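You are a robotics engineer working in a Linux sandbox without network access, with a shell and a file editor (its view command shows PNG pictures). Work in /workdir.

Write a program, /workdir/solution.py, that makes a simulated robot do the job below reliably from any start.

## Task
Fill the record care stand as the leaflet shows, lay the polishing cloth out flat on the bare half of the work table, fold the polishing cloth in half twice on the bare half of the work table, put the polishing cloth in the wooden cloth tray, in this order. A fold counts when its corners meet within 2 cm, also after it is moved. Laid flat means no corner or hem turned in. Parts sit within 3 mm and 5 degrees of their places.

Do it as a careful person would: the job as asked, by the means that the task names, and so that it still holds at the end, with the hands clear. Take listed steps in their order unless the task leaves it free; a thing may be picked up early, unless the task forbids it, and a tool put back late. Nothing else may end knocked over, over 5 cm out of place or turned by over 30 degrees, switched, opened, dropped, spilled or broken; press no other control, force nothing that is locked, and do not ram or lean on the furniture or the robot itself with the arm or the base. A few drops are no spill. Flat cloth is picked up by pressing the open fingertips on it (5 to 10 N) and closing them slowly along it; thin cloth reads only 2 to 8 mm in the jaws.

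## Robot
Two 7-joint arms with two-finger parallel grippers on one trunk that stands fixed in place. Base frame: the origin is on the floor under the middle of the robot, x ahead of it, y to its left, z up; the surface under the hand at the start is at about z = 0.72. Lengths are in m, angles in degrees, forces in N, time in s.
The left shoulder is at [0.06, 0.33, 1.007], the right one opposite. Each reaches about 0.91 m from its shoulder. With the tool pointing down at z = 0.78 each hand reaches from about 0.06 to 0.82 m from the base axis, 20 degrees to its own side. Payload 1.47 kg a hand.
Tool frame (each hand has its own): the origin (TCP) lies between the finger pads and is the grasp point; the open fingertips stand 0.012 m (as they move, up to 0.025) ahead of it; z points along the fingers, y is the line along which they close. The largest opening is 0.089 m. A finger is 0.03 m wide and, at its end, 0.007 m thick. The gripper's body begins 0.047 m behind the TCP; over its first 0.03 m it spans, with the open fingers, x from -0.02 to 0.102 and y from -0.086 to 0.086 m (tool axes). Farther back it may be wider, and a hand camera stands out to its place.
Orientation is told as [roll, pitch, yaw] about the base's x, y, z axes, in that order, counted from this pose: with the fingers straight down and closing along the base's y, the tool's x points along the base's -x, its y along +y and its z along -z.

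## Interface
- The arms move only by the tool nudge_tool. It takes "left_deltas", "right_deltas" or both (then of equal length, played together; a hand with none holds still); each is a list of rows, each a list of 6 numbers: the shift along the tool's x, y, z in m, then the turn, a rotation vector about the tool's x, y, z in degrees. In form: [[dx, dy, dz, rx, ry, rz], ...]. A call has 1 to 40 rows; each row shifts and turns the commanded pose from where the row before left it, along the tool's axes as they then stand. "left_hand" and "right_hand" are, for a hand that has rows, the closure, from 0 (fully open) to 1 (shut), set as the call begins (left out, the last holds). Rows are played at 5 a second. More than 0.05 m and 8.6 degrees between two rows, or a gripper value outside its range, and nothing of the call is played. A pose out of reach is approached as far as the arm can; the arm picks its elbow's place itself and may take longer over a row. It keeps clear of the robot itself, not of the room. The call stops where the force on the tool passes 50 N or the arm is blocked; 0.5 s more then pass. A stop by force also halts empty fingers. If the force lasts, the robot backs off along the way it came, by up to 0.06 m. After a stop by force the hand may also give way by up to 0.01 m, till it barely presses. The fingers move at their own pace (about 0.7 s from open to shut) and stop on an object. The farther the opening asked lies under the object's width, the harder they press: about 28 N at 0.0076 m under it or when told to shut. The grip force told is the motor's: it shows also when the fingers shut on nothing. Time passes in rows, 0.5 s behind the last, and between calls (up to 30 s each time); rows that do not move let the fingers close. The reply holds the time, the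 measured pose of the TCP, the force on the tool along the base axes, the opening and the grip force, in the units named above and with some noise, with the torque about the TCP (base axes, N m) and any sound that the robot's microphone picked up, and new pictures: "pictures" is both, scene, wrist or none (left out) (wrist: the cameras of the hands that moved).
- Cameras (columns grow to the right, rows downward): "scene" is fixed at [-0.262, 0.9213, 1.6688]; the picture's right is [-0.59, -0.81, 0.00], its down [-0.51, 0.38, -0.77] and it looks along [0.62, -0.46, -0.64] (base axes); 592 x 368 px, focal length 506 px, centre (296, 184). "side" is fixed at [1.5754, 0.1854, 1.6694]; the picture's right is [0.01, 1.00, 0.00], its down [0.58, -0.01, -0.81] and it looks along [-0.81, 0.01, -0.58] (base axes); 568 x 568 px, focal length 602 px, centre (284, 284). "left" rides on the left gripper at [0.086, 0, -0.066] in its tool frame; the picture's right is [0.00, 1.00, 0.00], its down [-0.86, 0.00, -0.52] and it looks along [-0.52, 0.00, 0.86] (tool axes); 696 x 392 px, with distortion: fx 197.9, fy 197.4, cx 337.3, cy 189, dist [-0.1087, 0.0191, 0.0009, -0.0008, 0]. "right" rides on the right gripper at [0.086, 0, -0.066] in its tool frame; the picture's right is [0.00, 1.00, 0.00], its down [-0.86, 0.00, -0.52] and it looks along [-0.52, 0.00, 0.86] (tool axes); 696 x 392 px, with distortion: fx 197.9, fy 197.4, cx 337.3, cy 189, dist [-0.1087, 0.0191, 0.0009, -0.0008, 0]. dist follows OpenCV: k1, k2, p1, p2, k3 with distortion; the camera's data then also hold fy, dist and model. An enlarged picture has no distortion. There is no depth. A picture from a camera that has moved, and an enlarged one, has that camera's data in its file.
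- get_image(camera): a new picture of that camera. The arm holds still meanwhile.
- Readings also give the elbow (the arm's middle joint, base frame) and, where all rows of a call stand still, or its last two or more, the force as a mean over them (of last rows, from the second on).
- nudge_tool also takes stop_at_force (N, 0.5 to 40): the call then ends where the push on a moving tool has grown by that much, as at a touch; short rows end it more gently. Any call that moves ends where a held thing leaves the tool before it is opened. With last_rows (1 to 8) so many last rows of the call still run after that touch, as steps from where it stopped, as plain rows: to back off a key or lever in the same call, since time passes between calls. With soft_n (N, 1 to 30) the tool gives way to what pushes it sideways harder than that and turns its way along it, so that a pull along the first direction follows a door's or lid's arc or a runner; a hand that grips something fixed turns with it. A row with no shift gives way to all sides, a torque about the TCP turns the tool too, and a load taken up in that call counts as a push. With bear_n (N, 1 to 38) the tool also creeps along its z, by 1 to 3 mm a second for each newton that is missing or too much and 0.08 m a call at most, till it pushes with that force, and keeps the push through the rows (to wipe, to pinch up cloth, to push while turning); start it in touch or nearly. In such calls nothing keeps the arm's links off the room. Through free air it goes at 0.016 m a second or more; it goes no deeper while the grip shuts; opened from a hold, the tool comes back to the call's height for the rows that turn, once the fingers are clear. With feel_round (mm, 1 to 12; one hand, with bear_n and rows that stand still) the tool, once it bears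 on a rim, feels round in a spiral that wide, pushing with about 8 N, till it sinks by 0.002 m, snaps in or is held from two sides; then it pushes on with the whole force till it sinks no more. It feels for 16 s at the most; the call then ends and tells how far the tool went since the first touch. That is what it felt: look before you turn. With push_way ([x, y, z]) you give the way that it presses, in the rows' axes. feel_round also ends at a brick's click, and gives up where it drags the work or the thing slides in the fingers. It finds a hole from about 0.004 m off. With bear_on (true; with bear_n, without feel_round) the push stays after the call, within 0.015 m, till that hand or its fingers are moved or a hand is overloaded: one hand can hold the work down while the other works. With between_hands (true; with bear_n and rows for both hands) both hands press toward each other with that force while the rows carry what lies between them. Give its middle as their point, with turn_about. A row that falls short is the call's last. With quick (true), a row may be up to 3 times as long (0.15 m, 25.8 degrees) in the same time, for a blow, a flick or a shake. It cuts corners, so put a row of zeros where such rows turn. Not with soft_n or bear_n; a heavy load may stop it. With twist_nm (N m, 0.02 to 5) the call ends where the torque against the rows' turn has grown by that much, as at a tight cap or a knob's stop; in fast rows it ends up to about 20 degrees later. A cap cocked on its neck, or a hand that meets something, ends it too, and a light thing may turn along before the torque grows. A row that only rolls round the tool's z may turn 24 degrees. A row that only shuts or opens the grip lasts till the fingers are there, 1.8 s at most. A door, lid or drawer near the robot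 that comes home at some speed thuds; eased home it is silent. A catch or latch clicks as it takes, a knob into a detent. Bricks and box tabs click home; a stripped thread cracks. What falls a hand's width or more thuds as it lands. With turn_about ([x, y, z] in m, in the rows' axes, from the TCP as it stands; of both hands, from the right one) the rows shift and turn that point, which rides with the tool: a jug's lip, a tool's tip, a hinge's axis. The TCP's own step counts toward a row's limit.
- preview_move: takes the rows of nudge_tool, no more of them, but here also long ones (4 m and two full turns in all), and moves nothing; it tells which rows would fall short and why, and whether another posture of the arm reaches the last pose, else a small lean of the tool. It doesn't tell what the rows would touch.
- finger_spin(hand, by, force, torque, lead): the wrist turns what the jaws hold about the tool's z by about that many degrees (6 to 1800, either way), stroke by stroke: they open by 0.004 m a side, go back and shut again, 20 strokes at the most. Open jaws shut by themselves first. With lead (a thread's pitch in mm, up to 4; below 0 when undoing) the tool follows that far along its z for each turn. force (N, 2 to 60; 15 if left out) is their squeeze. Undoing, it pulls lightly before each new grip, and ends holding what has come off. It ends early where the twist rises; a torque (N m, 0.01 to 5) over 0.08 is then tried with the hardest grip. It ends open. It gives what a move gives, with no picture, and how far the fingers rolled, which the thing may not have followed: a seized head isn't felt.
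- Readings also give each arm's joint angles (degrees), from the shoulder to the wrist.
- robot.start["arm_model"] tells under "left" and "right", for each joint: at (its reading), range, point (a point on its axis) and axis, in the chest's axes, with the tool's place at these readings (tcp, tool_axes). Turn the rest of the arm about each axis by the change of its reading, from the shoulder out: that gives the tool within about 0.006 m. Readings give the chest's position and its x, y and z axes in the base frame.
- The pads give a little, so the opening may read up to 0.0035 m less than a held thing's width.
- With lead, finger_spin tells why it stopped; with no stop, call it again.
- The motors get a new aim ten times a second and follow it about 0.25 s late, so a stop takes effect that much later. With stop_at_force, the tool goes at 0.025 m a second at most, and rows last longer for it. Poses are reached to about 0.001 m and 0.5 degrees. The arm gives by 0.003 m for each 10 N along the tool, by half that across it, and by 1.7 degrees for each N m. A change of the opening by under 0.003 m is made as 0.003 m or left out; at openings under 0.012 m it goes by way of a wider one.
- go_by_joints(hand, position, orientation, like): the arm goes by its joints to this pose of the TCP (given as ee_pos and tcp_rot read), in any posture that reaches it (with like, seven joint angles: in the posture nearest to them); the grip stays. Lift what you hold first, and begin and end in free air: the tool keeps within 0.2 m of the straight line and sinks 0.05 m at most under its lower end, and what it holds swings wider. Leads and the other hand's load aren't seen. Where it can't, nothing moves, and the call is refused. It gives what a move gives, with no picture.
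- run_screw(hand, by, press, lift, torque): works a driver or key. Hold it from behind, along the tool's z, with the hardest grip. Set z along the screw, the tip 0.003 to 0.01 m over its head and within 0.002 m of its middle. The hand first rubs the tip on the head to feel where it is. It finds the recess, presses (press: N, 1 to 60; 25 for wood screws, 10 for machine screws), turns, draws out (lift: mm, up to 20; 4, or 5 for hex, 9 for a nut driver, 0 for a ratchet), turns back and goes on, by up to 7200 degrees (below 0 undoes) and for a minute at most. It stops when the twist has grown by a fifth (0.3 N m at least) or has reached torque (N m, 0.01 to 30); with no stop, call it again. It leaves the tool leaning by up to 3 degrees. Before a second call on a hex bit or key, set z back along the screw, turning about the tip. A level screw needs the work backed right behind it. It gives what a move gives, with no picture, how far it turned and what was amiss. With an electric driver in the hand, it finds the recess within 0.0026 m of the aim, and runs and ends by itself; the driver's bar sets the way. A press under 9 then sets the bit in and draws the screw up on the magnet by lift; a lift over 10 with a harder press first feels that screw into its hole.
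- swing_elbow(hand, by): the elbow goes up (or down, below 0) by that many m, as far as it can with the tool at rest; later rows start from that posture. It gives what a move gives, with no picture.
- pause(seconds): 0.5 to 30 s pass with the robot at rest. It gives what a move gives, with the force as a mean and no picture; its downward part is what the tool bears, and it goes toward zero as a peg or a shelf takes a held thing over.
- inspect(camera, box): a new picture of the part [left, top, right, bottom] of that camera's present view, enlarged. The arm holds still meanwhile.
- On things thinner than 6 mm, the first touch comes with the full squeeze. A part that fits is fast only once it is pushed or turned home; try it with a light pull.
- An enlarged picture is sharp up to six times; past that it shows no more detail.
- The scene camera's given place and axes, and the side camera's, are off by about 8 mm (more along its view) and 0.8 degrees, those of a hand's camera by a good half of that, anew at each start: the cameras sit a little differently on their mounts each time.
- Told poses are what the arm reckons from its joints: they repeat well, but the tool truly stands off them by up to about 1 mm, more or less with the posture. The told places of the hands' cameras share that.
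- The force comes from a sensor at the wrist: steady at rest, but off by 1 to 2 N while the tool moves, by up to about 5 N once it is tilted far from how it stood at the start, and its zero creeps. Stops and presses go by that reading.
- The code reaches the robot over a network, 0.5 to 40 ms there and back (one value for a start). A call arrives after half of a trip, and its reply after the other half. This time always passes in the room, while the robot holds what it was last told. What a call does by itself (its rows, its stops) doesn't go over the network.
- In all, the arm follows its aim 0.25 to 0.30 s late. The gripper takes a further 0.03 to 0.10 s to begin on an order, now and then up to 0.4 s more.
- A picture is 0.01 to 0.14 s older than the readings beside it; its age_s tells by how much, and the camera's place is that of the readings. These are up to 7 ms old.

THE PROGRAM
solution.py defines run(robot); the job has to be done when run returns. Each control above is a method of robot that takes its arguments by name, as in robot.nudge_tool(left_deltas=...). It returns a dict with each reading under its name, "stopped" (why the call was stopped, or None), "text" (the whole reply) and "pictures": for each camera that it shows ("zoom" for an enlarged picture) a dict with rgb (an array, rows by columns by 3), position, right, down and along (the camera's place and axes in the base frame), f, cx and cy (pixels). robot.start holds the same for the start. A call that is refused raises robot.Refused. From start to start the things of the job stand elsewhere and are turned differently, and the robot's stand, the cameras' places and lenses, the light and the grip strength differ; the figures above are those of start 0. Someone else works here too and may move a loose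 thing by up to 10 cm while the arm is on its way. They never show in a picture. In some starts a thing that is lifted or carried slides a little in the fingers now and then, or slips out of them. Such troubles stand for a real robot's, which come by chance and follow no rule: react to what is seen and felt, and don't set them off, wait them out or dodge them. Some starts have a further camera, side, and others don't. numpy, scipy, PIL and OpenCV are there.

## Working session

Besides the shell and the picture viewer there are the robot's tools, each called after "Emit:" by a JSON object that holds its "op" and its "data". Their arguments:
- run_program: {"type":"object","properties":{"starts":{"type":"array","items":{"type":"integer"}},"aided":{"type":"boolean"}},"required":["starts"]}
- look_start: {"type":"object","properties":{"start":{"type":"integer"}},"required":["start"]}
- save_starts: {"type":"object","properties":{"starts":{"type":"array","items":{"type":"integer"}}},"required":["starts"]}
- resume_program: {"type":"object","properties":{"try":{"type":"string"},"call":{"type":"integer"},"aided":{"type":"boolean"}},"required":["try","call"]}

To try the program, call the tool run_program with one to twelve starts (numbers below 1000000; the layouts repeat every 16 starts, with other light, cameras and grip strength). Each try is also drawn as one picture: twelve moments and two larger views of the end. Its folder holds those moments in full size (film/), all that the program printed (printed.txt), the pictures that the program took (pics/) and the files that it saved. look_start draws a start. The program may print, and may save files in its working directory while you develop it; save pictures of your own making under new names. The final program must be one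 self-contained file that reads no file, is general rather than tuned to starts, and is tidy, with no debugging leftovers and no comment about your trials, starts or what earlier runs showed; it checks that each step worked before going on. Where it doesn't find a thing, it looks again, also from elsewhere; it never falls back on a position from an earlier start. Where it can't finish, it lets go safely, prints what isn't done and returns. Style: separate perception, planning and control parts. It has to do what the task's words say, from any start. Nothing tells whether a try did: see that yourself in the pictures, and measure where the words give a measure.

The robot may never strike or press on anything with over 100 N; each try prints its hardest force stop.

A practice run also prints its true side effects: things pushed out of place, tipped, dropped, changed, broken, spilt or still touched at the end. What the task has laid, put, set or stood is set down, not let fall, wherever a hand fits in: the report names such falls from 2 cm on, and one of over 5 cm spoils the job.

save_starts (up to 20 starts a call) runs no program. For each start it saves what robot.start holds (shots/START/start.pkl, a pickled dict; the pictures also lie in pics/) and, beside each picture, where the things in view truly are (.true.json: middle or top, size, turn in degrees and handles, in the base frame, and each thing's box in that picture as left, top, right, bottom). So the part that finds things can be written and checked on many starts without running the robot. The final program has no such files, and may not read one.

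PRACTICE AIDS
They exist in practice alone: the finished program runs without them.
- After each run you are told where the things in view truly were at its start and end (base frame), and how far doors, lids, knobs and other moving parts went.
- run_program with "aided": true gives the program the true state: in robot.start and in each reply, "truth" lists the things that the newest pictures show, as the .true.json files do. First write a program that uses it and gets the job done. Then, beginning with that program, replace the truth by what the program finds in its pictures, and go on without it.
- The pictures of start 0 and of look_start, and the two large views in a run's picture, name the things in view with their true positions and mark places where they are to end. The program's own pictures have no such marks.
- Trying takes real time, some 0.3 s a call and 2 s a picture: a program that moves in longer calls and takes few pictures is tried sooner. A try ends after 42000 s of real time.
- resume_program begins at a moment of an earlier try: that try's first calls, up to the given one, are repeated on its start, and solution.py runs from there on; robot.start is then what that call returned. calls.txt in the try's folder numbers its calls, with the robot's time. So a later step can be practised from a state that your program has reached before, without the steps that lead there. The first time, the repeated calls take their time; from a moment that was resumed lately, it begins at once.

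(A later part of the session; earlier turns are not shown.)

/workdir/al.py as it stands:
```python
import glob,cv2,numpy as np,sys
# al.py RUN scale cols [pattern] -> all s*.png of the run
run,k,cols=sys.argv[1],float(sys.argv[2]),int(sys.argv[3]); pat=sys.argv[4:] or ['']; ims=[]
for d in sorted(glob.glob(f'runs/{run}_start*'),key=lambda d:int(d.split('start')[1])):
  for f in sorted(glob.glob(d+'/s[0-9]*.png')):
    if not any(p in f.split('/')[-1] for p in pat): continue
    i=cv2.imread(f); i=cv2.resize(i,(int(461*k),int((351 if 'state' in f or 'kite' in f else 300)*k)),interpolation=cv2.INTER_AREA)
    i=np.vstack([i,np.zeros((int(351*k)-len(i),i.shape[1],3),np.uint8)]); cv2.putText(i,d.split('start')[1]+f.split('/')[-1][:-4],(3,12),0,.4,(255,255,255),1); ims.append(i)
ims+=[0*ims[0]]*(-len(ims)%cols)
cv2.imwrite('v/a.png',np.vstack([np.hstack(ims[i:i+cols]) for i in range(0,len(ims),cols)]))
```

```bash
cd /workdir && python al.py 090 1.1 3 pinched && for s in 1 4 7 8 18 25 27 29 30; do echo $s; sed -n '/> fold_second/,/SEEN/p' runs/090_start$s/log.txt | grep "TRUE" | head -2 | cut -c13-90;  grep -B3 "> fold_second" runs/090_start$s/log.txt | grep TRUE | cut -c13-90; done
```

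```text
1
 [[15, 8, 7], [319, 29, 1], [327, 25, 1], [23, 9, 6]] open 0.47 top 35 sides [
 [[50, 31, 7], [287, 41, 1], [296, 39, 1], [55, 29, 5]] open 0.4 top 36 sides 
 [[10, 25, 6], [321, 44, 1], [329, 42, 1], [19, 25, 5]] open 0.51 top 7 sides 
4
 [[327, 25, 6], [320, 24, 6], [20, 8, 5], [24, 10, 1]] open 0.47 top 36 sides 
 [[298, 38, 6], [287, 37, 5], [55, 30, 5], [58, 30, 1]] open 0.4 top 36 sides 
 [[330, 42, 6], [324, 41, 6], [14, 26, 5], [19, 27, 1]] open 0.51 top 6 sides 
7
 [[20, 14, 4], [323, 22, 2], [327, 23, 1], [22, 13, 3]] open 0.48 top 34 sides
 [[58, 38, 3], [288, 37, 2], [299, 37, 1], [58, 36, 2]] open 0.39 top 35 sides
 [[14, 27, 4], [326, 39, 2], [328, 41, 1], [16, 26, 3]] open 0.5 top 6 sides [
8
 [[18, 10, 9], [320, 23, 2], [326, 24, 1], [26, 10, 7]] open 0.47 top 35 sides
 [[54, 35, 9], [288, 32, 2], [297, 34, 1], [59, 33, 7]] open 0.4 top 36 sides 
 [[13, 26, 9], [324, 42, 2], [330, 44, 1], [21, 25, 6]] open 0.51 top 9 sides 
18
 [[19, 12, 2], [20, 12, 1], [327, 27, 1], [318, 24, 13]] open 0.47 top 36 side
 [[55, 33, 2], [55, 32, 1], [298, 40, 1], [277, 39, 13]] open 0.4 top 37 sides
 [[15, 30, 1], [17, 30, 1], [330, 45, 1], [321, 40, 13]] open 0.51 top 13 side
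25
 [[16, 9, 6], [320, 27, 2], [325, 28, 1], [19, 10, 1]] open 0.47 top 37 sides 
 [[50, 31, 7], [288, 41, 2], [294, 43, 1], [51, 30, 1]] open 0.4 top 37 sides 
 [[10, 26, 6], [322, 43, 2], [327, 45, 1], [14, 26, 1]] open 0.51 top 6 sides 
27
 [[17, 13, 3], [320, 29, 2], [323, 30, 1], [19, 12, 2]] open 0.47 top 33 sides
 [[54, 39, 3], [286, 46, 3], [295, 45, 1], [54, 37, 2]] open 0.4 top 35 sides 
 [[12, 30, 3], [323, 45, 2], [326, 46, 1], [14, 29, 2]] open 0.51 top 6 sides 
29
 [[323, 24, 1], [318, 24, 2], [21, 9, 14], [21, 9, 1]] open 0.47 top 38 sides 
 [[294, 34, 1], [284, 34, 2], [55, 30, 14], [55, 30, 1]] open 0.4 top 38 sides
 [[327, 41, 1], [322, 40, 2], [16, 25, 14], [16, 25, 1]] open 0.5 top 14 sides
30
 [[19, 12, 11], [320, 26, 2], [325, 28, 1], [20, 11, 7]] open 0.47 top 35 side
 [[52, 33, 11], [288, 39, 2], [296, 41, 1], [53, 31, 6]] open 0.4 top 35 sides
 [[14, 28, 11], [324, 42, 2], [329, 45, 1], [15, 27, 6]] open 0.51 top 11 side
```

View /workdir/v/a.png

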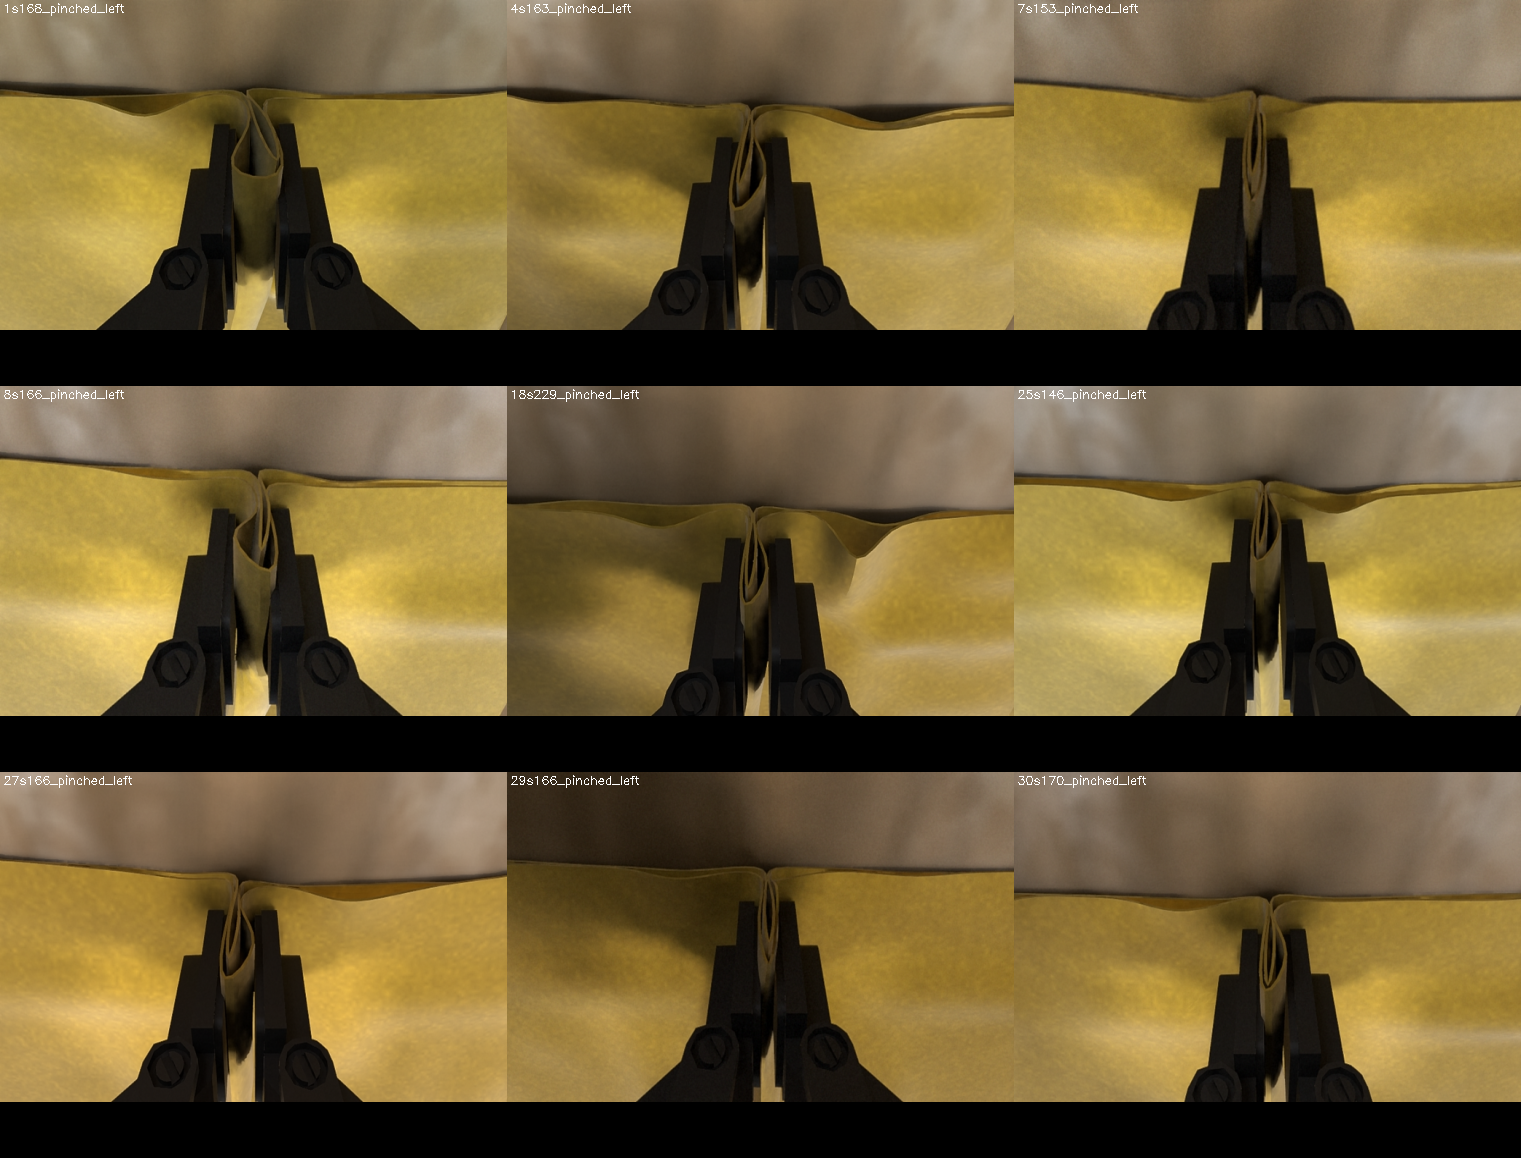

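```bash
cd /workdir && wc -l src/*.py && cat src/i_cloth.py
```

```text
    15 src/a_head.py
   204 src/b_geometry.py
   122 src/b_things.py
   334 src/c_edges.py
   167 src/d_cloth.py
   129 src/e_plan.py
   201 src/f_cloth.py
   109 src/g_control.py
   300 src/h_stand.py
   584 src/i_cloth.py
    10 src/z_run.py
  2175 total
# ======================================================================================
# The job, steps 2 to 4: the cloth
# ======================================================================================

RESTING = {"left": Pose([0.34, 0.58, 1.05], tool_axes(0, 0, 80)), "right": Pose([0.36, -0.36, 1.05], tool_axes(0, 0, -50))}
BENCH_LOOKS = (([0.07, 0.0, 0.42], 0), ([0.20, 0.10, 0.33], 25), ([0.03, 0.14, 0.44], 10))
BENCH_MIDDLE = np.array([0.18, 0.0, 0.0])
BOTH = ("left", "right")
MOST_SPREADS = 3
ROUNDS = 60


class Bench:
    """The bare strip of table between the board and the tray, and the hands' moves over it. Places are given
    in its frame: from the middle of its near edge, x into the table, y to the left, z up from the top."""

    def __init__(self, rig, board):
        self.rig = rig
        self.board = board
        self.frame = Pose(at_height(board.world([-0.2, -0.33, 0]), TABLE_Z), board.axes)
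        self.tray = None
        self.width = 0.0
        self.holding = set()
        self.free_torques = {}

    def survey(self):
        """Finds the table's edge and the tray, and centres the frame between the tray and the board."""
        for eye, yaw in BENCH_LOOKS:
            self.bring_camera(eye, [0.12, 0, 0], yaw)
            view = self.rig.look("left", self.frame.world([[x, y, 0] for x in (-0.08, 0.3) for y in (-0.5, 0.25)]))
            edge = find_table_edge(view, self.board)
            self.tray = edge and find_tray(view, edge)
            if self.tray:
                right, left = edge.local(self.tray.skin(0.05))[:, 1].max(), edge.local(self.board.skin(0.05))[:, 1].min()
                self.frame, self.width = edge.carrying(Pose([0, (left + right) / 2, 0])), left - right
                return
        raise Unfinished("the table's edge and the wooden cloth tray weren't found")

    def tray_lane(self):
        """The tray's middle, with x pointing from the bare strip into the tray."""
        tray = self.frame.relative(self.tray)
        return Pose(tray.at, about_up(wrapped(heading(tray.axes[:, 0]), 90) - 90))

    # ---- looking ----

    def bring_camera(self, eye, target, yaw):
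        pose = look_pose("left", self.frame.world(eye), self.frame.world(target), heading(self.frame.axes[:, 0]) + yaw)
        self.travel({"left": pose} if self.holding else {"left": pose, "right": RESTING["right"]}, 0.18, {"left": 0.0})

    def view(self, look, middle):
        """A view of the table about a middle, from one of the BENCH_LOOKS or from part of the way toward that middle."""
        eye, yaw = BENCH_LOOKS[look]
        self.bring_camera(eye + 0.45 * middle * LEFTWARD, middle + AHEAD * 0.02, yaw)
        return self.rig.look("left", self.frame.world(middle + [[x, y, 0] for x in (-0.21, 0.2) for y in (-0.27, 0.27)]))

    def follow_tray(self):
        """Brings the tray's place up to date."""
        view = self.rig.look("left", around(self.tray.at, 0.22))
        tray = fit_tray(view, self.tray) or find_tray(view, self.frame)
        if tray is None:
            self.survey()
        else:
            self.tray = tray

    def obstacles(self):
        """What a hand has to keep off besides the table: the board with its load, and a hand that holds the cloth."""
        return [Body(LADEN_BOARD, self.board.at, self.board.axes), *map(self.rig.hand, self.holding)]

    # ---- moving ----

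    def move(self, paths, *pace, **options):
        """Moves hands as the rig does. A hand that has let go may still be stopped by the cloth leaving it; it then goes on."""
        stopped = self.rig.move(paths, *pace, **options)
        if stopped and any(f"({side} hand): the held thing left" in stopped for side in set(paths) - self.holding):
            stopped = self.rig.move(paths, *pace, **options)
        if stopped:
            raise Setback(stopped)

    def tip(self, side):
        return self.frame.local(fingertips(self.rig.pose(side), self.rig.gap(side)))

    def travel(self, goals, height, gaps=None):
        """Takes hands to their goals, with the TCP at least so high over the table on the way."""
        paths = {}
        for side, goal in goals.items():
            ends = [within_reach(side, Pose(at_height(pose.at, max(pose.at[2], TABLE_Z + height)), pose.axes))
                    for pose in (self.rig.pose(side), goal)]
            paths[side] = [ends[0], *(within_reach(side, pose) for pose in between(side, *ends)), goal]
        longest = max(map(len, paths.values()))
        self.move({side: [path[round(k * (len(path) - 1) / (longest - 1))] for k in range(longest)] for side, path in paths.items()},
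                  0.22, gaps, 1)

    def rest(self, *sides):
        self.travel({side: RESTING[side] for side in sides}, 0.2)

    def lead(self, tracks, speed, stance=None, **options):
        """Leads the fingertips of each hand along its track, in a stance or else with the yaw that it has."""
        def axes(side, point):
            return self.frame.axes @ tool_axes(0, 0, stance[side]) if side in (stance or ()) else upright(side, self.rig.pose(side), point)

        return self.rig.move({side: [tip_pose(side, point, axes(side, point)) for point in self.frame.world(track)]
                              for side, track in tracks.items()}, speed, **options)

    def carry(self, tracks, speed, stance=None, **options):
        """Leads hands that hold the cloth, and makes sure that they still do."""
        stopped = self.lead(tracks, speed, stance, **options)
        if stopped:
            raise Setback(stopped)
        self.check_hold()

    def check_hold(self):
        if any(self.rig.gap(side) < 0.00015 for side in self.holding):
            raise Setback("the fingers don't hold the cloth")

    def hover(self, poses, gap, clear=0.004, outline=None):
        """Brings the fingertips down to just over each hand's pose, making sure that the cloth still has its outline."""
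        over = {side: pose.shifted(UP * 0.035) for side, pose in poses.items()}
        if len(poses) == 2:
            room = max(0.26 - apart(*(pose.at for pose in poses.values())), 0) / 2 * self.frame.axes[:, 1]
            over = {side: pose.shifted(SIDES[side] * room) for side, pose in over.items()}
        self.travel(over, 0.09, dict.fromkeys(poses, gap))
        if outline and outline.disagreement(self.rig.look(next(iter(poses)))) > 0.001:
            raise Setback("the cloth has been moved")
        self.move({side: [pose.shifted(UP * 0.03)] for side, pose in poses.items()}, 0.07, rest=0)
        self.lower(poses, clear)

    def lower(self, poses, clear=0.004):
        """Lowers hands to just over their poses, and notes the torques that they feel in free air."""
        self.move({side: [pose.shifted(UP * clear)] for side, pose in poses.items()}, 0.07)
        self.free_torques.update({side: self.rig.torque(side) for side in poses})

    def touch(self, poses, gap, force, clear=0.004):
        """Brings the fingertips down at each hand's pose till they bear on the cloth."""
        self.hover(poses, gap, clear)
        self.bear(list(poses), force)

    def bear(self, sides, force):
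        for _ in range(10):
            self.rig.hold(sides, 2, bear_n=force)
            if all(self.rig.force(side)[2] > 0.5 * force for side in sides):
                if any(self.tip(side)[2] > 0.03 for side in sides):
                    break
                return
        raise Setback("the fingertips don't bear on the cloth")

    def imbalance(self, side):
        """The torque by which one fingertip bears more than the other."""
        return (self.rig.torque(side) - self.free_torques[side])[0]

    def level(self, sides, force, gap=None):
        """Rolls hands that bear on the cloth so that both fingertips press alike, while the fingers go to the opening gap."""
        rows = {side: [[0.0, 0.0, 0.0, float(np.clip(3.0 * self.imbalance(side), -0.7, 0.7)), 0.0, 0.0], [0.0] * 6, [0.0] * 6] for side in sides}
        self.rig.play(rows, None if gap is None else dict.fromkeys(sides, gap), bear_n=force)

    def bear_evenly(self, sides, force):
        self.bear(sides, force)
        for _ in range(3):
            if max(abs(self.imbalance(side)) / self.rig.gap(side) for side in sides) < 0.15 * force:
                break
            self.level(sides, force)

    def gather(self, sides, opening, force=PINCH_FORCE, last_force=None):
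        """Presses the open fingertips on the cloth and shuts them along it, step by step.
        Easing to a small last_force lets lower layers drop out of the ridge."""
        self.holding.update(sides)
        self.bear_evenly(sides, force)
        for gap in np.arange(opening - 0.008, 0.02, -0.008):
            self.level(sides, force, gap)
        if last_force:
            self.rig.hold(sides, 2, bear_n=last_force)
        self.level(sides, last_force or force, 0.0)
        self.check_hold()

    def firm_up(self, side, force, squeeze):
        """Shuts the fingers anew on the ridge that they have raised, if they don't squeeze it so hard."""
        for _ in range(2):
            if self.rig.grip(side) < squeeze:
                self.rig.hold([side], 1, bear_n=force)
            if self.rig.grip(side) >= squeeze:
                break
            for gap in (0.014, 0.0):
                self.rig.hold([side], 2, gap, bear_n=force)

    def pinch(self, poses, opening, clear=0.004, outline=None, force=PINCH_FORCE, last_force=None, squeeze=2):
        """Pinches the cloth up at each hand's pose and lifts it a little."""
        self.hover(poses, opening, clear, outline)
        self.gather(list(poses), opening, force, last_force)
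        for side in poses:
            self.firm_up(side, last_force or force, squeeze)
        self.move({side: [self.rig.pose(side).shifted(UP * 0.025)] for side in poses}, 0.08, rest=0)
        self.check_hold()

    def open(self, sides, gap):
        self.rig.hold(sides, 2, gap)
        self.holding.difference_update(sides)

    def let_go(self, sides, gap=0.04, sweep=(0, 0, 0)):
        """Opens the fingers where they are, sweeps them aside and lifts them out of the cloth."""
        self.open(sides, gap)
        paths = {}
        for side in sides:
            pose = self.rig.pose(side)
            tip = fingertips(pose) + self.frame.axes @ sweep
            paths[side] = [tip_pose(side, tip, pose.axes), tip_pose(side, tip + UP * 0.08, upright(side, pose, tip))]
        self.move(paths, 0.11, rest=0)

    def put_down(self):
        """Lays whatever the hands hold on the strip, and lets go of it there."""
        if self.holding:
            middle = np.mean([self.tip(side) for side in self.holding], axis=0)
            if middle[2] < 0.04 and middle[0] > 0.03 and abs(middle[1]) < 0.2:
                track = np.array([at_height(middle, 0.012)])
            else:
                track = np.array([at_height(middle, max(middle[2], 0.06)), [0.27, 0, 0.06], [0.27, 0, 0.025]])
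            self.lead({side: track + at_height(self.tip(side) - middle, 0) for side in self.holding}, 0.12, rest=1)
            self.let_go(list(self.holding))

    def rest_free_hands(self):
        """Takes each hand that holds nothing to its resting place, by the joints if its arm is in a tight posture."""
        for side in sorted(set(BOTH) - self.holding, key=lambda side: -self.tip(side)[2]):
            try:
                self.rest(side)
            except Setback:
                pose = self.rig.pose(side)
                self.move({side: [within_reach(side, Pose(at_height(pose.at, RESTING[side].at[2]), pose.axes))]}, 0.15)
                self.rig.take_posture(side, RESTING[side].at.tolist(), tool_yaw(RESTING[side].axes))

    def withdraw(self):
        """Lays down whatever the hands hold and takes them away, as far as that can be done."""
        for step in (self.rest_free_hands, self.put_down, self.rest_free_hands):
            with contextlib.suppress(Setback, self.rig.robot.Refused):
                step()

    def press(self, points):
        """Presses each hand's shut fingers on the cloth at its point."""
        self.touch({side: press_pose(side, self.frame, np.array(point)) for side, point in points.items()}, 0.0, 4)

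    def slide(self, points):
        """Slides each hand that presses on the cloth to its point."""
        self.move({side: [press_pose(side, self.frame, np.array(point))] for side, point in points.items()}, 0.07, rest=1, bear_n=4)

    def lift_off(self, sides):
        self.move({side: [within_reach(side, self.rig.pose(side).shifted(UP * 0.08))] for side in sides}, 0.17, rest=0)

    def shift_cloth(self, start, goal):
        """Presses the left hand's open fingers on the cloth and slides and turns it from one pose to another."""
        turn = wrapped(heading(goal.axes[:, 0]) - heading(start.axes[:, 0]))
        shift = self.frame.world(goal.at) - self.frame.world(start.at)
        pose = pinch_pose("left", self.frame.world(start.at), heading(self.frame.carrying(start).axes[:, 1]), 0.08, 175 - turn / 2)
        if pose is None:
            raise Setback("the cloth is out of reach")
        self.touch({"left": pose}, 0.08, 5)
        pose = self.rig.pose("left")
        self.rig.move({"left": [Pose(pose.at + shift, about_up(turn) @ pose.axes)]}, 0.07, rest=1, bear_n=5)
        self.lift_off(["left"])


class ClothWork:
    """Lays the cloth flat, folds it twice and puts it in the tray."""

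    def __init__(self, rig, bench):
        self.rig = rig
        self.bench = bench
        self.folds = 0
        self.crease = 0.0
        self.is_put = False
        self.remedies = []
        self.setbacks = 0
        self.spreads = 0
        self.tail = -AHEAD

    def observe(self, looks=(0,), middle=BENCH_MIDDLE):
        views = [self.bench.view(look, middle) for look in looks]
        return Outline(views, self.bench.frame, middle + UP * (0.0015 + 0.0025 * self.folds))

    def find_cloth(self):
        """The cloth's outline, on the bare strip or in the tray, from one place after another."""
        middles = [BENCH_MIDDLE, at_height(self.bench.tray_lane().at, TRAY_FLOOR)]
        for look in range(len(BENCH_LOOKS)):
            for middle in middles[::-1] if self.is_put else middles:
                outline = self.observe((look,), middle)
                if outline.area > 0.005:
                    return outline
        raise Unfinished("the polishing cloth isn't to be seen")

    def carry_both(self, track, span, speed, stance=None, step=0.0):
        """Leads both hands along a track, so far apart along the bench's y, and the right one higher by step."""
        self.bench.carry({"left": np.array(track) + [0, span / 2, 0], "right": np.array(track) + [0, -span / 2, step]},
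< truncated lines 302-325 >
...2, 0.34], *track]}, 0.17)

    def lay_out(self):
        """Lays what the right hand holds on the strip, so that its lowest point, which is a corner, lies at the left."""
        self.trail([[0.15, -0.11, 0.1], [0.15, -0.17, 0.012]])
        self.bench.let_go(["right"])
        self.tail = LEFTWARD

    def loosen(self, outline):
        """Lifts the top layer by its middle, so that folds fall open, and lays the cloth out again."""
        self.take_by([(middle_grip(outline, self.bench.tray_lane()), CREASE_OPENING)], 0.02, force=7, last_force=3)
        self.lay_out()

    def stretch(self, stance=None):
        """Draws the hands apart till the cloth between them is taut. Returns the span at which they can carry it."""
        middle = self.midway()
        self.bench.lead({side: [middle + sign * 0.17 * LEFTWARD] for side, sign in SIDES.items()}, 0.05, stance, rest=0, stop_at_force=2.5)
        self.bench.check_hold()
        return self.span() - 0.006

    def spread_by(self, grip):
        """Takes a grip with the left hand, stretches the cloth between both hands and combs it over the table's edge.
        The right hand keeps hold."""
        bench = self.bench
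        pose = grip_pose("left", bench.frame.carrying(grip), CREASE_OPENING, bench.obstacles())
        if pose is None:
            raise Setback("the cloth is out of reach")
        bench.pinch({"left": pose}, CREASE_OPENING, 0.006, force=8, last_force=3, squeeze=15)
        self.peek('second')
        middles = np.linspace(at_height(self.midway(), 0.1), [0.1, 0, 0.3], 3)
        ways = np.linspace(heading(bench.tip("left") - bench.tip("right")) % 360, 90, 3)
        arms = np.array([about_up(way)[:, 0] for way in ways]) * (self.span() - 0.003) / 2
        bench.carry({side: middles + sign * arms for side, sign in SIDES.items()}, 0.17, rest=0)
        self.carry_both([[0.1, 0, 0.33]], self.span(), 0.17, {"left": WIDE["left"]})
        self.carry_both([[-0.05, 0, 0.33], [-0.05, 0, 0.2], [0.04, 0, 0.08], [0.14, 0, 0.04], [0.29, 0, 0.03], [0.3, 0, 0.015]],
                        self.stretch(), 0.17)
        bench.let_go(["left"])

    def observe_held(self):
        """The outline of the cloth, which has to reach up to the right hand."""
        outline = self.observe()
        if outline.gap(self.bench.tip("right"))[0] > 0.09:
            raise Setback("the cloth has slipped out of the fingers")
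        return outline

    def spread(self, outline):
        """Opens the cloth out, so that a hem lies open on its near side."""
        bench = self.bench
        self.take_by(tip_grips(self.observe((0, 1), outline.middle), bench.tray_lane(), self.tail), 0.007)
        self.tail = -AHEAD
        self.trail([[0.15, -0.2, 0.1], [0.15, -0.31, 0.05]])
        outline = self.observe_held()
        grip = shoulder_grip(outline, bench.tip("right"), range(-45, 46))
        self.note(outline, grip)
        if grip is None:
            bench.rest("left")
            self.lay_out()
            return
        self.spread_by(grip)
        outline, held = self.observe_held(), bench.tip("right")
        grip = None if open_hem(outline) else shoulder_grip(outline, held, range(10, 100)) or shoulder_grip(outline, held, range(-70, -10))
        self.note(outline, grip)
        if grip is not None:
            self.spread_by(grip)
        bench.let_go(["right"])

    def turn_over(self, pinches, stance):
        """Lifts the cloth by its near hem and lays it on its other face, combing it over the table's edge."""
        self.bench.pinch(pinches, CREASE_OPENING, force=8)
        self.carry_both([at_height(self.midway(), 0.06), [0.1, 0, 0.27], [-0.05, 0, 0.27], [-0.05, 0, 0.15], [0.04, 0, 0.06],
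                         [0.27, 0, 0.025], [0.285, 0, 0.015]], self.span() - 0.002, 0.15, stance)
        self.bench.let_go(BOTH)

    def lay_by_near_hem(self, outline, pinches, stance):
        """Lifts the cloth by its near hem and lays it down toward the robot till that hem hangs over the table's edge.
        One hand after the other lets go and presses on the far part, and then both draw the hem back over the edge."""
        bench = self.bench
        bench.pinch(pinches, CREASE_OPENING, force=8)
        self.peek('hem')
        span = self.span() - 0.002
        self.carry_both([self.midway() + [0.01, 0, 0.03], [0.2, 0, 0.2], [0.27, 0, 0.275]], span, 0.15, stance)
        if span < 0.25:
            span = self.stretch(stance)
        self.carry_both([[0.325, 0, 0.278]], span, 0.15, stance)
        self.carry_both([[0.32, 0, 0.256], [0.285, 0, 0.236], [0.245, 0, 0.22], [0.205, 0, 0.198], [0.08, 0, 0.078], [0.02, 0, 0.05],
                         [-0.022, 0, 0.046], [-0.02, 0, 0.02], [-0.014, 0, 0.008]], span, 0.12, stance)
        for side, sign in SIDES.items():
            bench.let_go([side], 0.03, [-0.012, 0, 0])
            bench.press({side: [0.14, sign * 0.13, 0]})
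            if bench.holding and outline.later_share(self.rig.look(side), fingertips(self.rig.pose(side))) < 0.6:
                raise Setback("too little of the cloth lies on the table")
        bench.slide({side: [0.262, sign * 0.13, 0] for side, sign in SIDES.items()})
        bench.lift_off(BOTH)

    def pull_in(self, outline):
        """Slides cloth that hangs over the table's edge onto the table."""
        start = outline.centre + AHEAD * 0.04
        self.bench.press({"left": start})
        self.bench.slide({"left": [start[0] + np.clip(0.33 - outline.points[:, 0].max(), 0.02, 0.08), 0, 0]})
        self.bench.lift_off(["left"])

    def smooth(self, outline, square):
        """Slides the near hem over the table's edge, which opens what is tucked under there. Then one hand after
        the other goes to a far corner, and both draw these corners apart and pull the cloth back by them."""
        bench, points = self.bench, square.local(outline.points)
        near = points[:, 0].min()
        slid = Pose([-0.055 - near, 0, 0])
        holds = {side: [near + 0.085, sign * 0.13, 0] for side, sign in SIDES.items()}
        bench.press({side: square.world(hold) for side, hold in holds.items()})
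        bench.slide({side: slid.world(hold) for side, hold in holds.items()})
        corners = {side: slid.world(points[(points @ [1, sign, 0]).argmax()] - [0.012, sign * 0.002, 0]) for side, sign in SIDES.items()}
        for side in BOTH:
            bench.press({side: corners[side]})
        self.peek('corners')
        for pull in (0, 0.322 - max(corner[0] for corner in corners.values())):
            bench.slide({side: [corners[side][0] + pull, sign * (HALF + 0.001), 0] for side, sign in SIDES.items()})
        bench.lift_off(BOTH)

    def flatten(self, outline, square):
        """Applies the next remedy to cloth that doesn't lie flat. remedies names those since it was last spread."""
        pinches, lifts = hem_pinches(self.bench.frame, outline), self.remedies.count("lift")
        is_square = faults(outline, square).max() < 0.045 and abs(heading(square.axes[:, 0])) < 12
        is_smoothed = [remedy for remedy in self.remedies if remedy != "pull"][-1:] == ["smooth"]
        if outline.points[:, 0].min() < 0.001 and self.remedies[-1:] != ["pull"]:
            self.remedies.append("pull")
            self.pull_in(outline)
        elif is_square and not is_smoothed:
            self.remedies.append("smooth")
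            self.smooth(outline, square)
        elif pinches and lifts == 2 and "turn" not in self.remedies:
            self.remedies.append("turn")
            self.turn_over(*pinches)
        elif pinches and lifts < 4:
            self.remedies.append("lift")
            self.lay_by_near_hem(outline, *pinches)
        elif self.spreads >= MOST_SPREADS:
            self.remedies, self.spreads = [], 0
            self.loosen(outline)
        else:
            self.remedies, self.spreads = [], self.spreads + 1
            self.spread(outline)

    # ---- folding ----

    def fold_first(self, outline, pinches):
        """Lifts the cloth by its middle line, so that it hangs in half, and combs it over the table's edge as it lays it down."""
        bench = self.bench
        bench.pinch(pinches, CREASE_OPENING, outline=outline)
        span = self.span() - 0.001
        self.carry_both([at_height(self.midway(), 0.06), at_height(self.midway(), 0.16), [-0.04, 0, 0.16]], span, 0.15, WIDE)
        self.carry_both([[-0.04, 0, 0.06], [0.0, 0, 0.03], [0.05, 0, 0.012], [0.16, 0, 0.005]], span, 0.12, WIDE)
        bench.open(BOTH, 0.018)
        self.folds, self.crease, self.remedies = 1, 0.0, []
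        self.carry_both([[0.165, 0, 0.014], [0.183, 0, 0.012], [0.191, 0, 0.0015]], span, 0.06, WIDE)
        bench.lift_off(BOTH)

    def fold_second(self, outline, strip):
        """Folds the strip in the same way. The right hand pinches the first crease, which has both layers, and lifts it
        to a tent, so that the left hand can gather both layers beside the hems."""
        bench = self.bench
        line = bench.frame.carrying(strip).carrying(Pose(np.zeros(3), about_up(90)))
        ridge, gathering = close_pinch("right", line, -0.07, CREASE_OPENING), close_pinch("left", line, 0.05, GATHER_OPENING)
        bench.hover({"left": gathering.shifted(UP * 0.016), "right": ridge}, CREASE_OPENING, outline=outline)
        bench.gather(["right"], CREASE_OPENING, 15)
        self.peek('ridge')
        ridge = self.rig.pose("right")
        gathering = gathering.shifted(line.axes[:, 0] * line.local(fingertips(ridge))[0])
        for attempt, force in enumerate((PINCH_FORCE, 14, 14)):
            if attempt:
                self.rig.hold(["left"], 4, 0.08, bear_n=PINCH_FORCE)
                bench.move({"right": [ridge.shifted(UP * 0.01)], "left": [gathering.shifted(UP * 0.03)]}, 0.06, rest=0)
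            bench.move({"right": [ridge.shifted(UP * 0.03)], "left": [gathering.shifted(UP * 0.03)]}, 0.06, {"left": GATHER_OPENING})
            self.peek('tent', outline, line)
            bench.lower({"left": gathering})
            bench.gather(["left"], GATHER_OPENING, force)
            length = outline.later_length(self.rig.look("left"), line.carrying(Pose(LEFTWARD * 0.05))) - self.rig.gap("left")
            self.peek('pinched', length)
            if abs(length - GATHERED_LENGTH) < 0.0075 and self.rig.gap("left") < 0.0075:
                break
        span, middle, lane = self.span() - 0.001, at_height(self.midway(), 0), -0.095 * LEFTWARD
        self.carry_both([middle + UP * 0.06, middle + UP * 0.15, lane + [-0.04, 0, 0.15]], span, 0.15, CLOSE, 0.0165)
        self.carry_both(lane + [[-0.04, 0, 0.05], [0.0, 0, 0.025], [0.05, 0, 0.008], [0.15, 0, 0.004]], span, 0.12, CLOSE, 0.0165)
        bench.open(BOTH, 0.018)
        self.folds, self.crease, self.remedies = 2, 0.0, []
        self.carry_both([self.midway() + UP * 0.06], span, 0.15, CLOSE)
        self.carry_both([self.midway() + UP * 0.04], 0.28, 0.2, CLOSE)

    def take_crease(self, outline, packet):
        """Takes the twice folded cloth with the right hand by the middle of its last crease."""
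        bench = self.bench
        bench.rest("left")
        bench.hover({"right": bench.frame.carrying(crease_pinch(packet))}, EDGE_OPENING, 0.005, outline)
        bench.bear(["right"], 5)
        bench.holding.add("right")
        for gap in (EDGE_OPENING - 0.012, 0.0):
            self.rig.hold(["right"], 2, gap, bear_n=5)
        self.peek('taken')
        if not 0.0013 < self.rig.gap("right") < 0.008:
            bench.let_go(["right"], EDGE_OPENING)
            raise Setback("the fingers haven't taken the crease")

    def settle(self, outline, packet):
        """Lifts the twice folded cloth by its last crease and draws it along, which brings its layers in line."""
        self.remedies.append("settle")
        self.take_crease(outline, packet)
        track = at_height(self.bench.tip("right"), 0) + [[0.0, 0, 0.03], [0.0, 0, 0.06], [0.05, 0, 0.05], [0.08, 0, 0.02], [0.09, 0, 0.008]]
        self.bench.carry({"right": track}, 0.08)
        self.bench.let_go(["right"], 0.024)

    def shift(self, pose, goal):
        self.bench.shift_cloth(pose, goal)
        self.crease = heading(goal.axes[:, 0])

    # ---- putting away ----

    def put_away(self, outline, packet):
        """Takes the folded cloth by its last crease and draws it over the rim into the tray."""
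        bench, tray = self.bench, self.bench.tray_lane()
        self.take_crease(outline, packet)
        rim, end, stance = -TRAY_ROOM / 2, HALF / 2 - 0.014, heading(tray.axes[:, 0]) - 90
        track = [[rim - 0.015, 0, 0.045], [rim + 0.03, 0, 0.045], [0, 0, 0.03], [end - 0.003, 0, 0.018], [end, 0, 0.012]]
        bench.carry({"right": [bench.tip("right") + 0.012 * packet.axes[:, 0] + UP * 0.025, *tray.world(track)]}, 0.08, {"right": stance})
        self.is_put = True
        bench.let_go(["right"], 0.024)

    # ---- the order of things ----

    def take_next_step(self):
        """Looks how the cloth lies and takes the step that is due. Returns whether all is done."""
        outline = self.find_cloth()
        self.report(outline)
        if self.folds == 2:
            self.bench.follow_tray()
            if lies_in_tray(outline, self.bench.tray_lane()):
                return True
        folded = find_folded(outline, self.folds, self.crease) if self.folds and not self.is_put else None
        if self.folds == 2 and not self.remedies and outline.area < 0.29 * CLOTH_SIDE ** 2:
            self.settle(outline, fit_oblong(outline, SIZES[2], self.crease))
        elif folded is None:
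            if self.folds:
                self.folds, self.is_put, self.remedies, self.spreads = 0, False, [], MOST_SPREADS
            square = fit_oblong(outline, SIZES[0])
            pinches = paired_pinches(self.bench.frame, square, CLOTH_SIDE - 2 * SIDE_INSET, WIDE)
            if pinches and faults(outline, square).max() < FLAT_WITHIN:
                self.fold_first(outline, pinches)
            else:
                self.flatten(outline, square)
        elif self.folds == 1:
            goal = Pose([HALF + 0.018, -0.04, 0], about_up(-90))
            if lies_at(folded, goal, 0.015, 4):
                self.fold_second(outline, folded)
            else:
                self.shift(folded, goal)
        else:
            goal = self.bench.tray_lane().carrying(Pose([-(TRAY_ROOM + HALF) / 2 - 0.04, 0, 0]))
            if lies_at(folded, goal, 0.015, 6):
                self.put_away(outline, folded)
            else:
                self.shift(folded, goal)
        return False

    def finish(self):
        trouble = "the cloth doesn't come to lie as it should"
        for _ in range(ROUNDS):
            try:
                if self.take_next_step():
                    return
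                self.setbacks = 0
            except Setback as setback:
                trouble = str(setback)
                self.setbacks += 1
                self.bench.withdraw()
        raise Unfinished(trouble)
```

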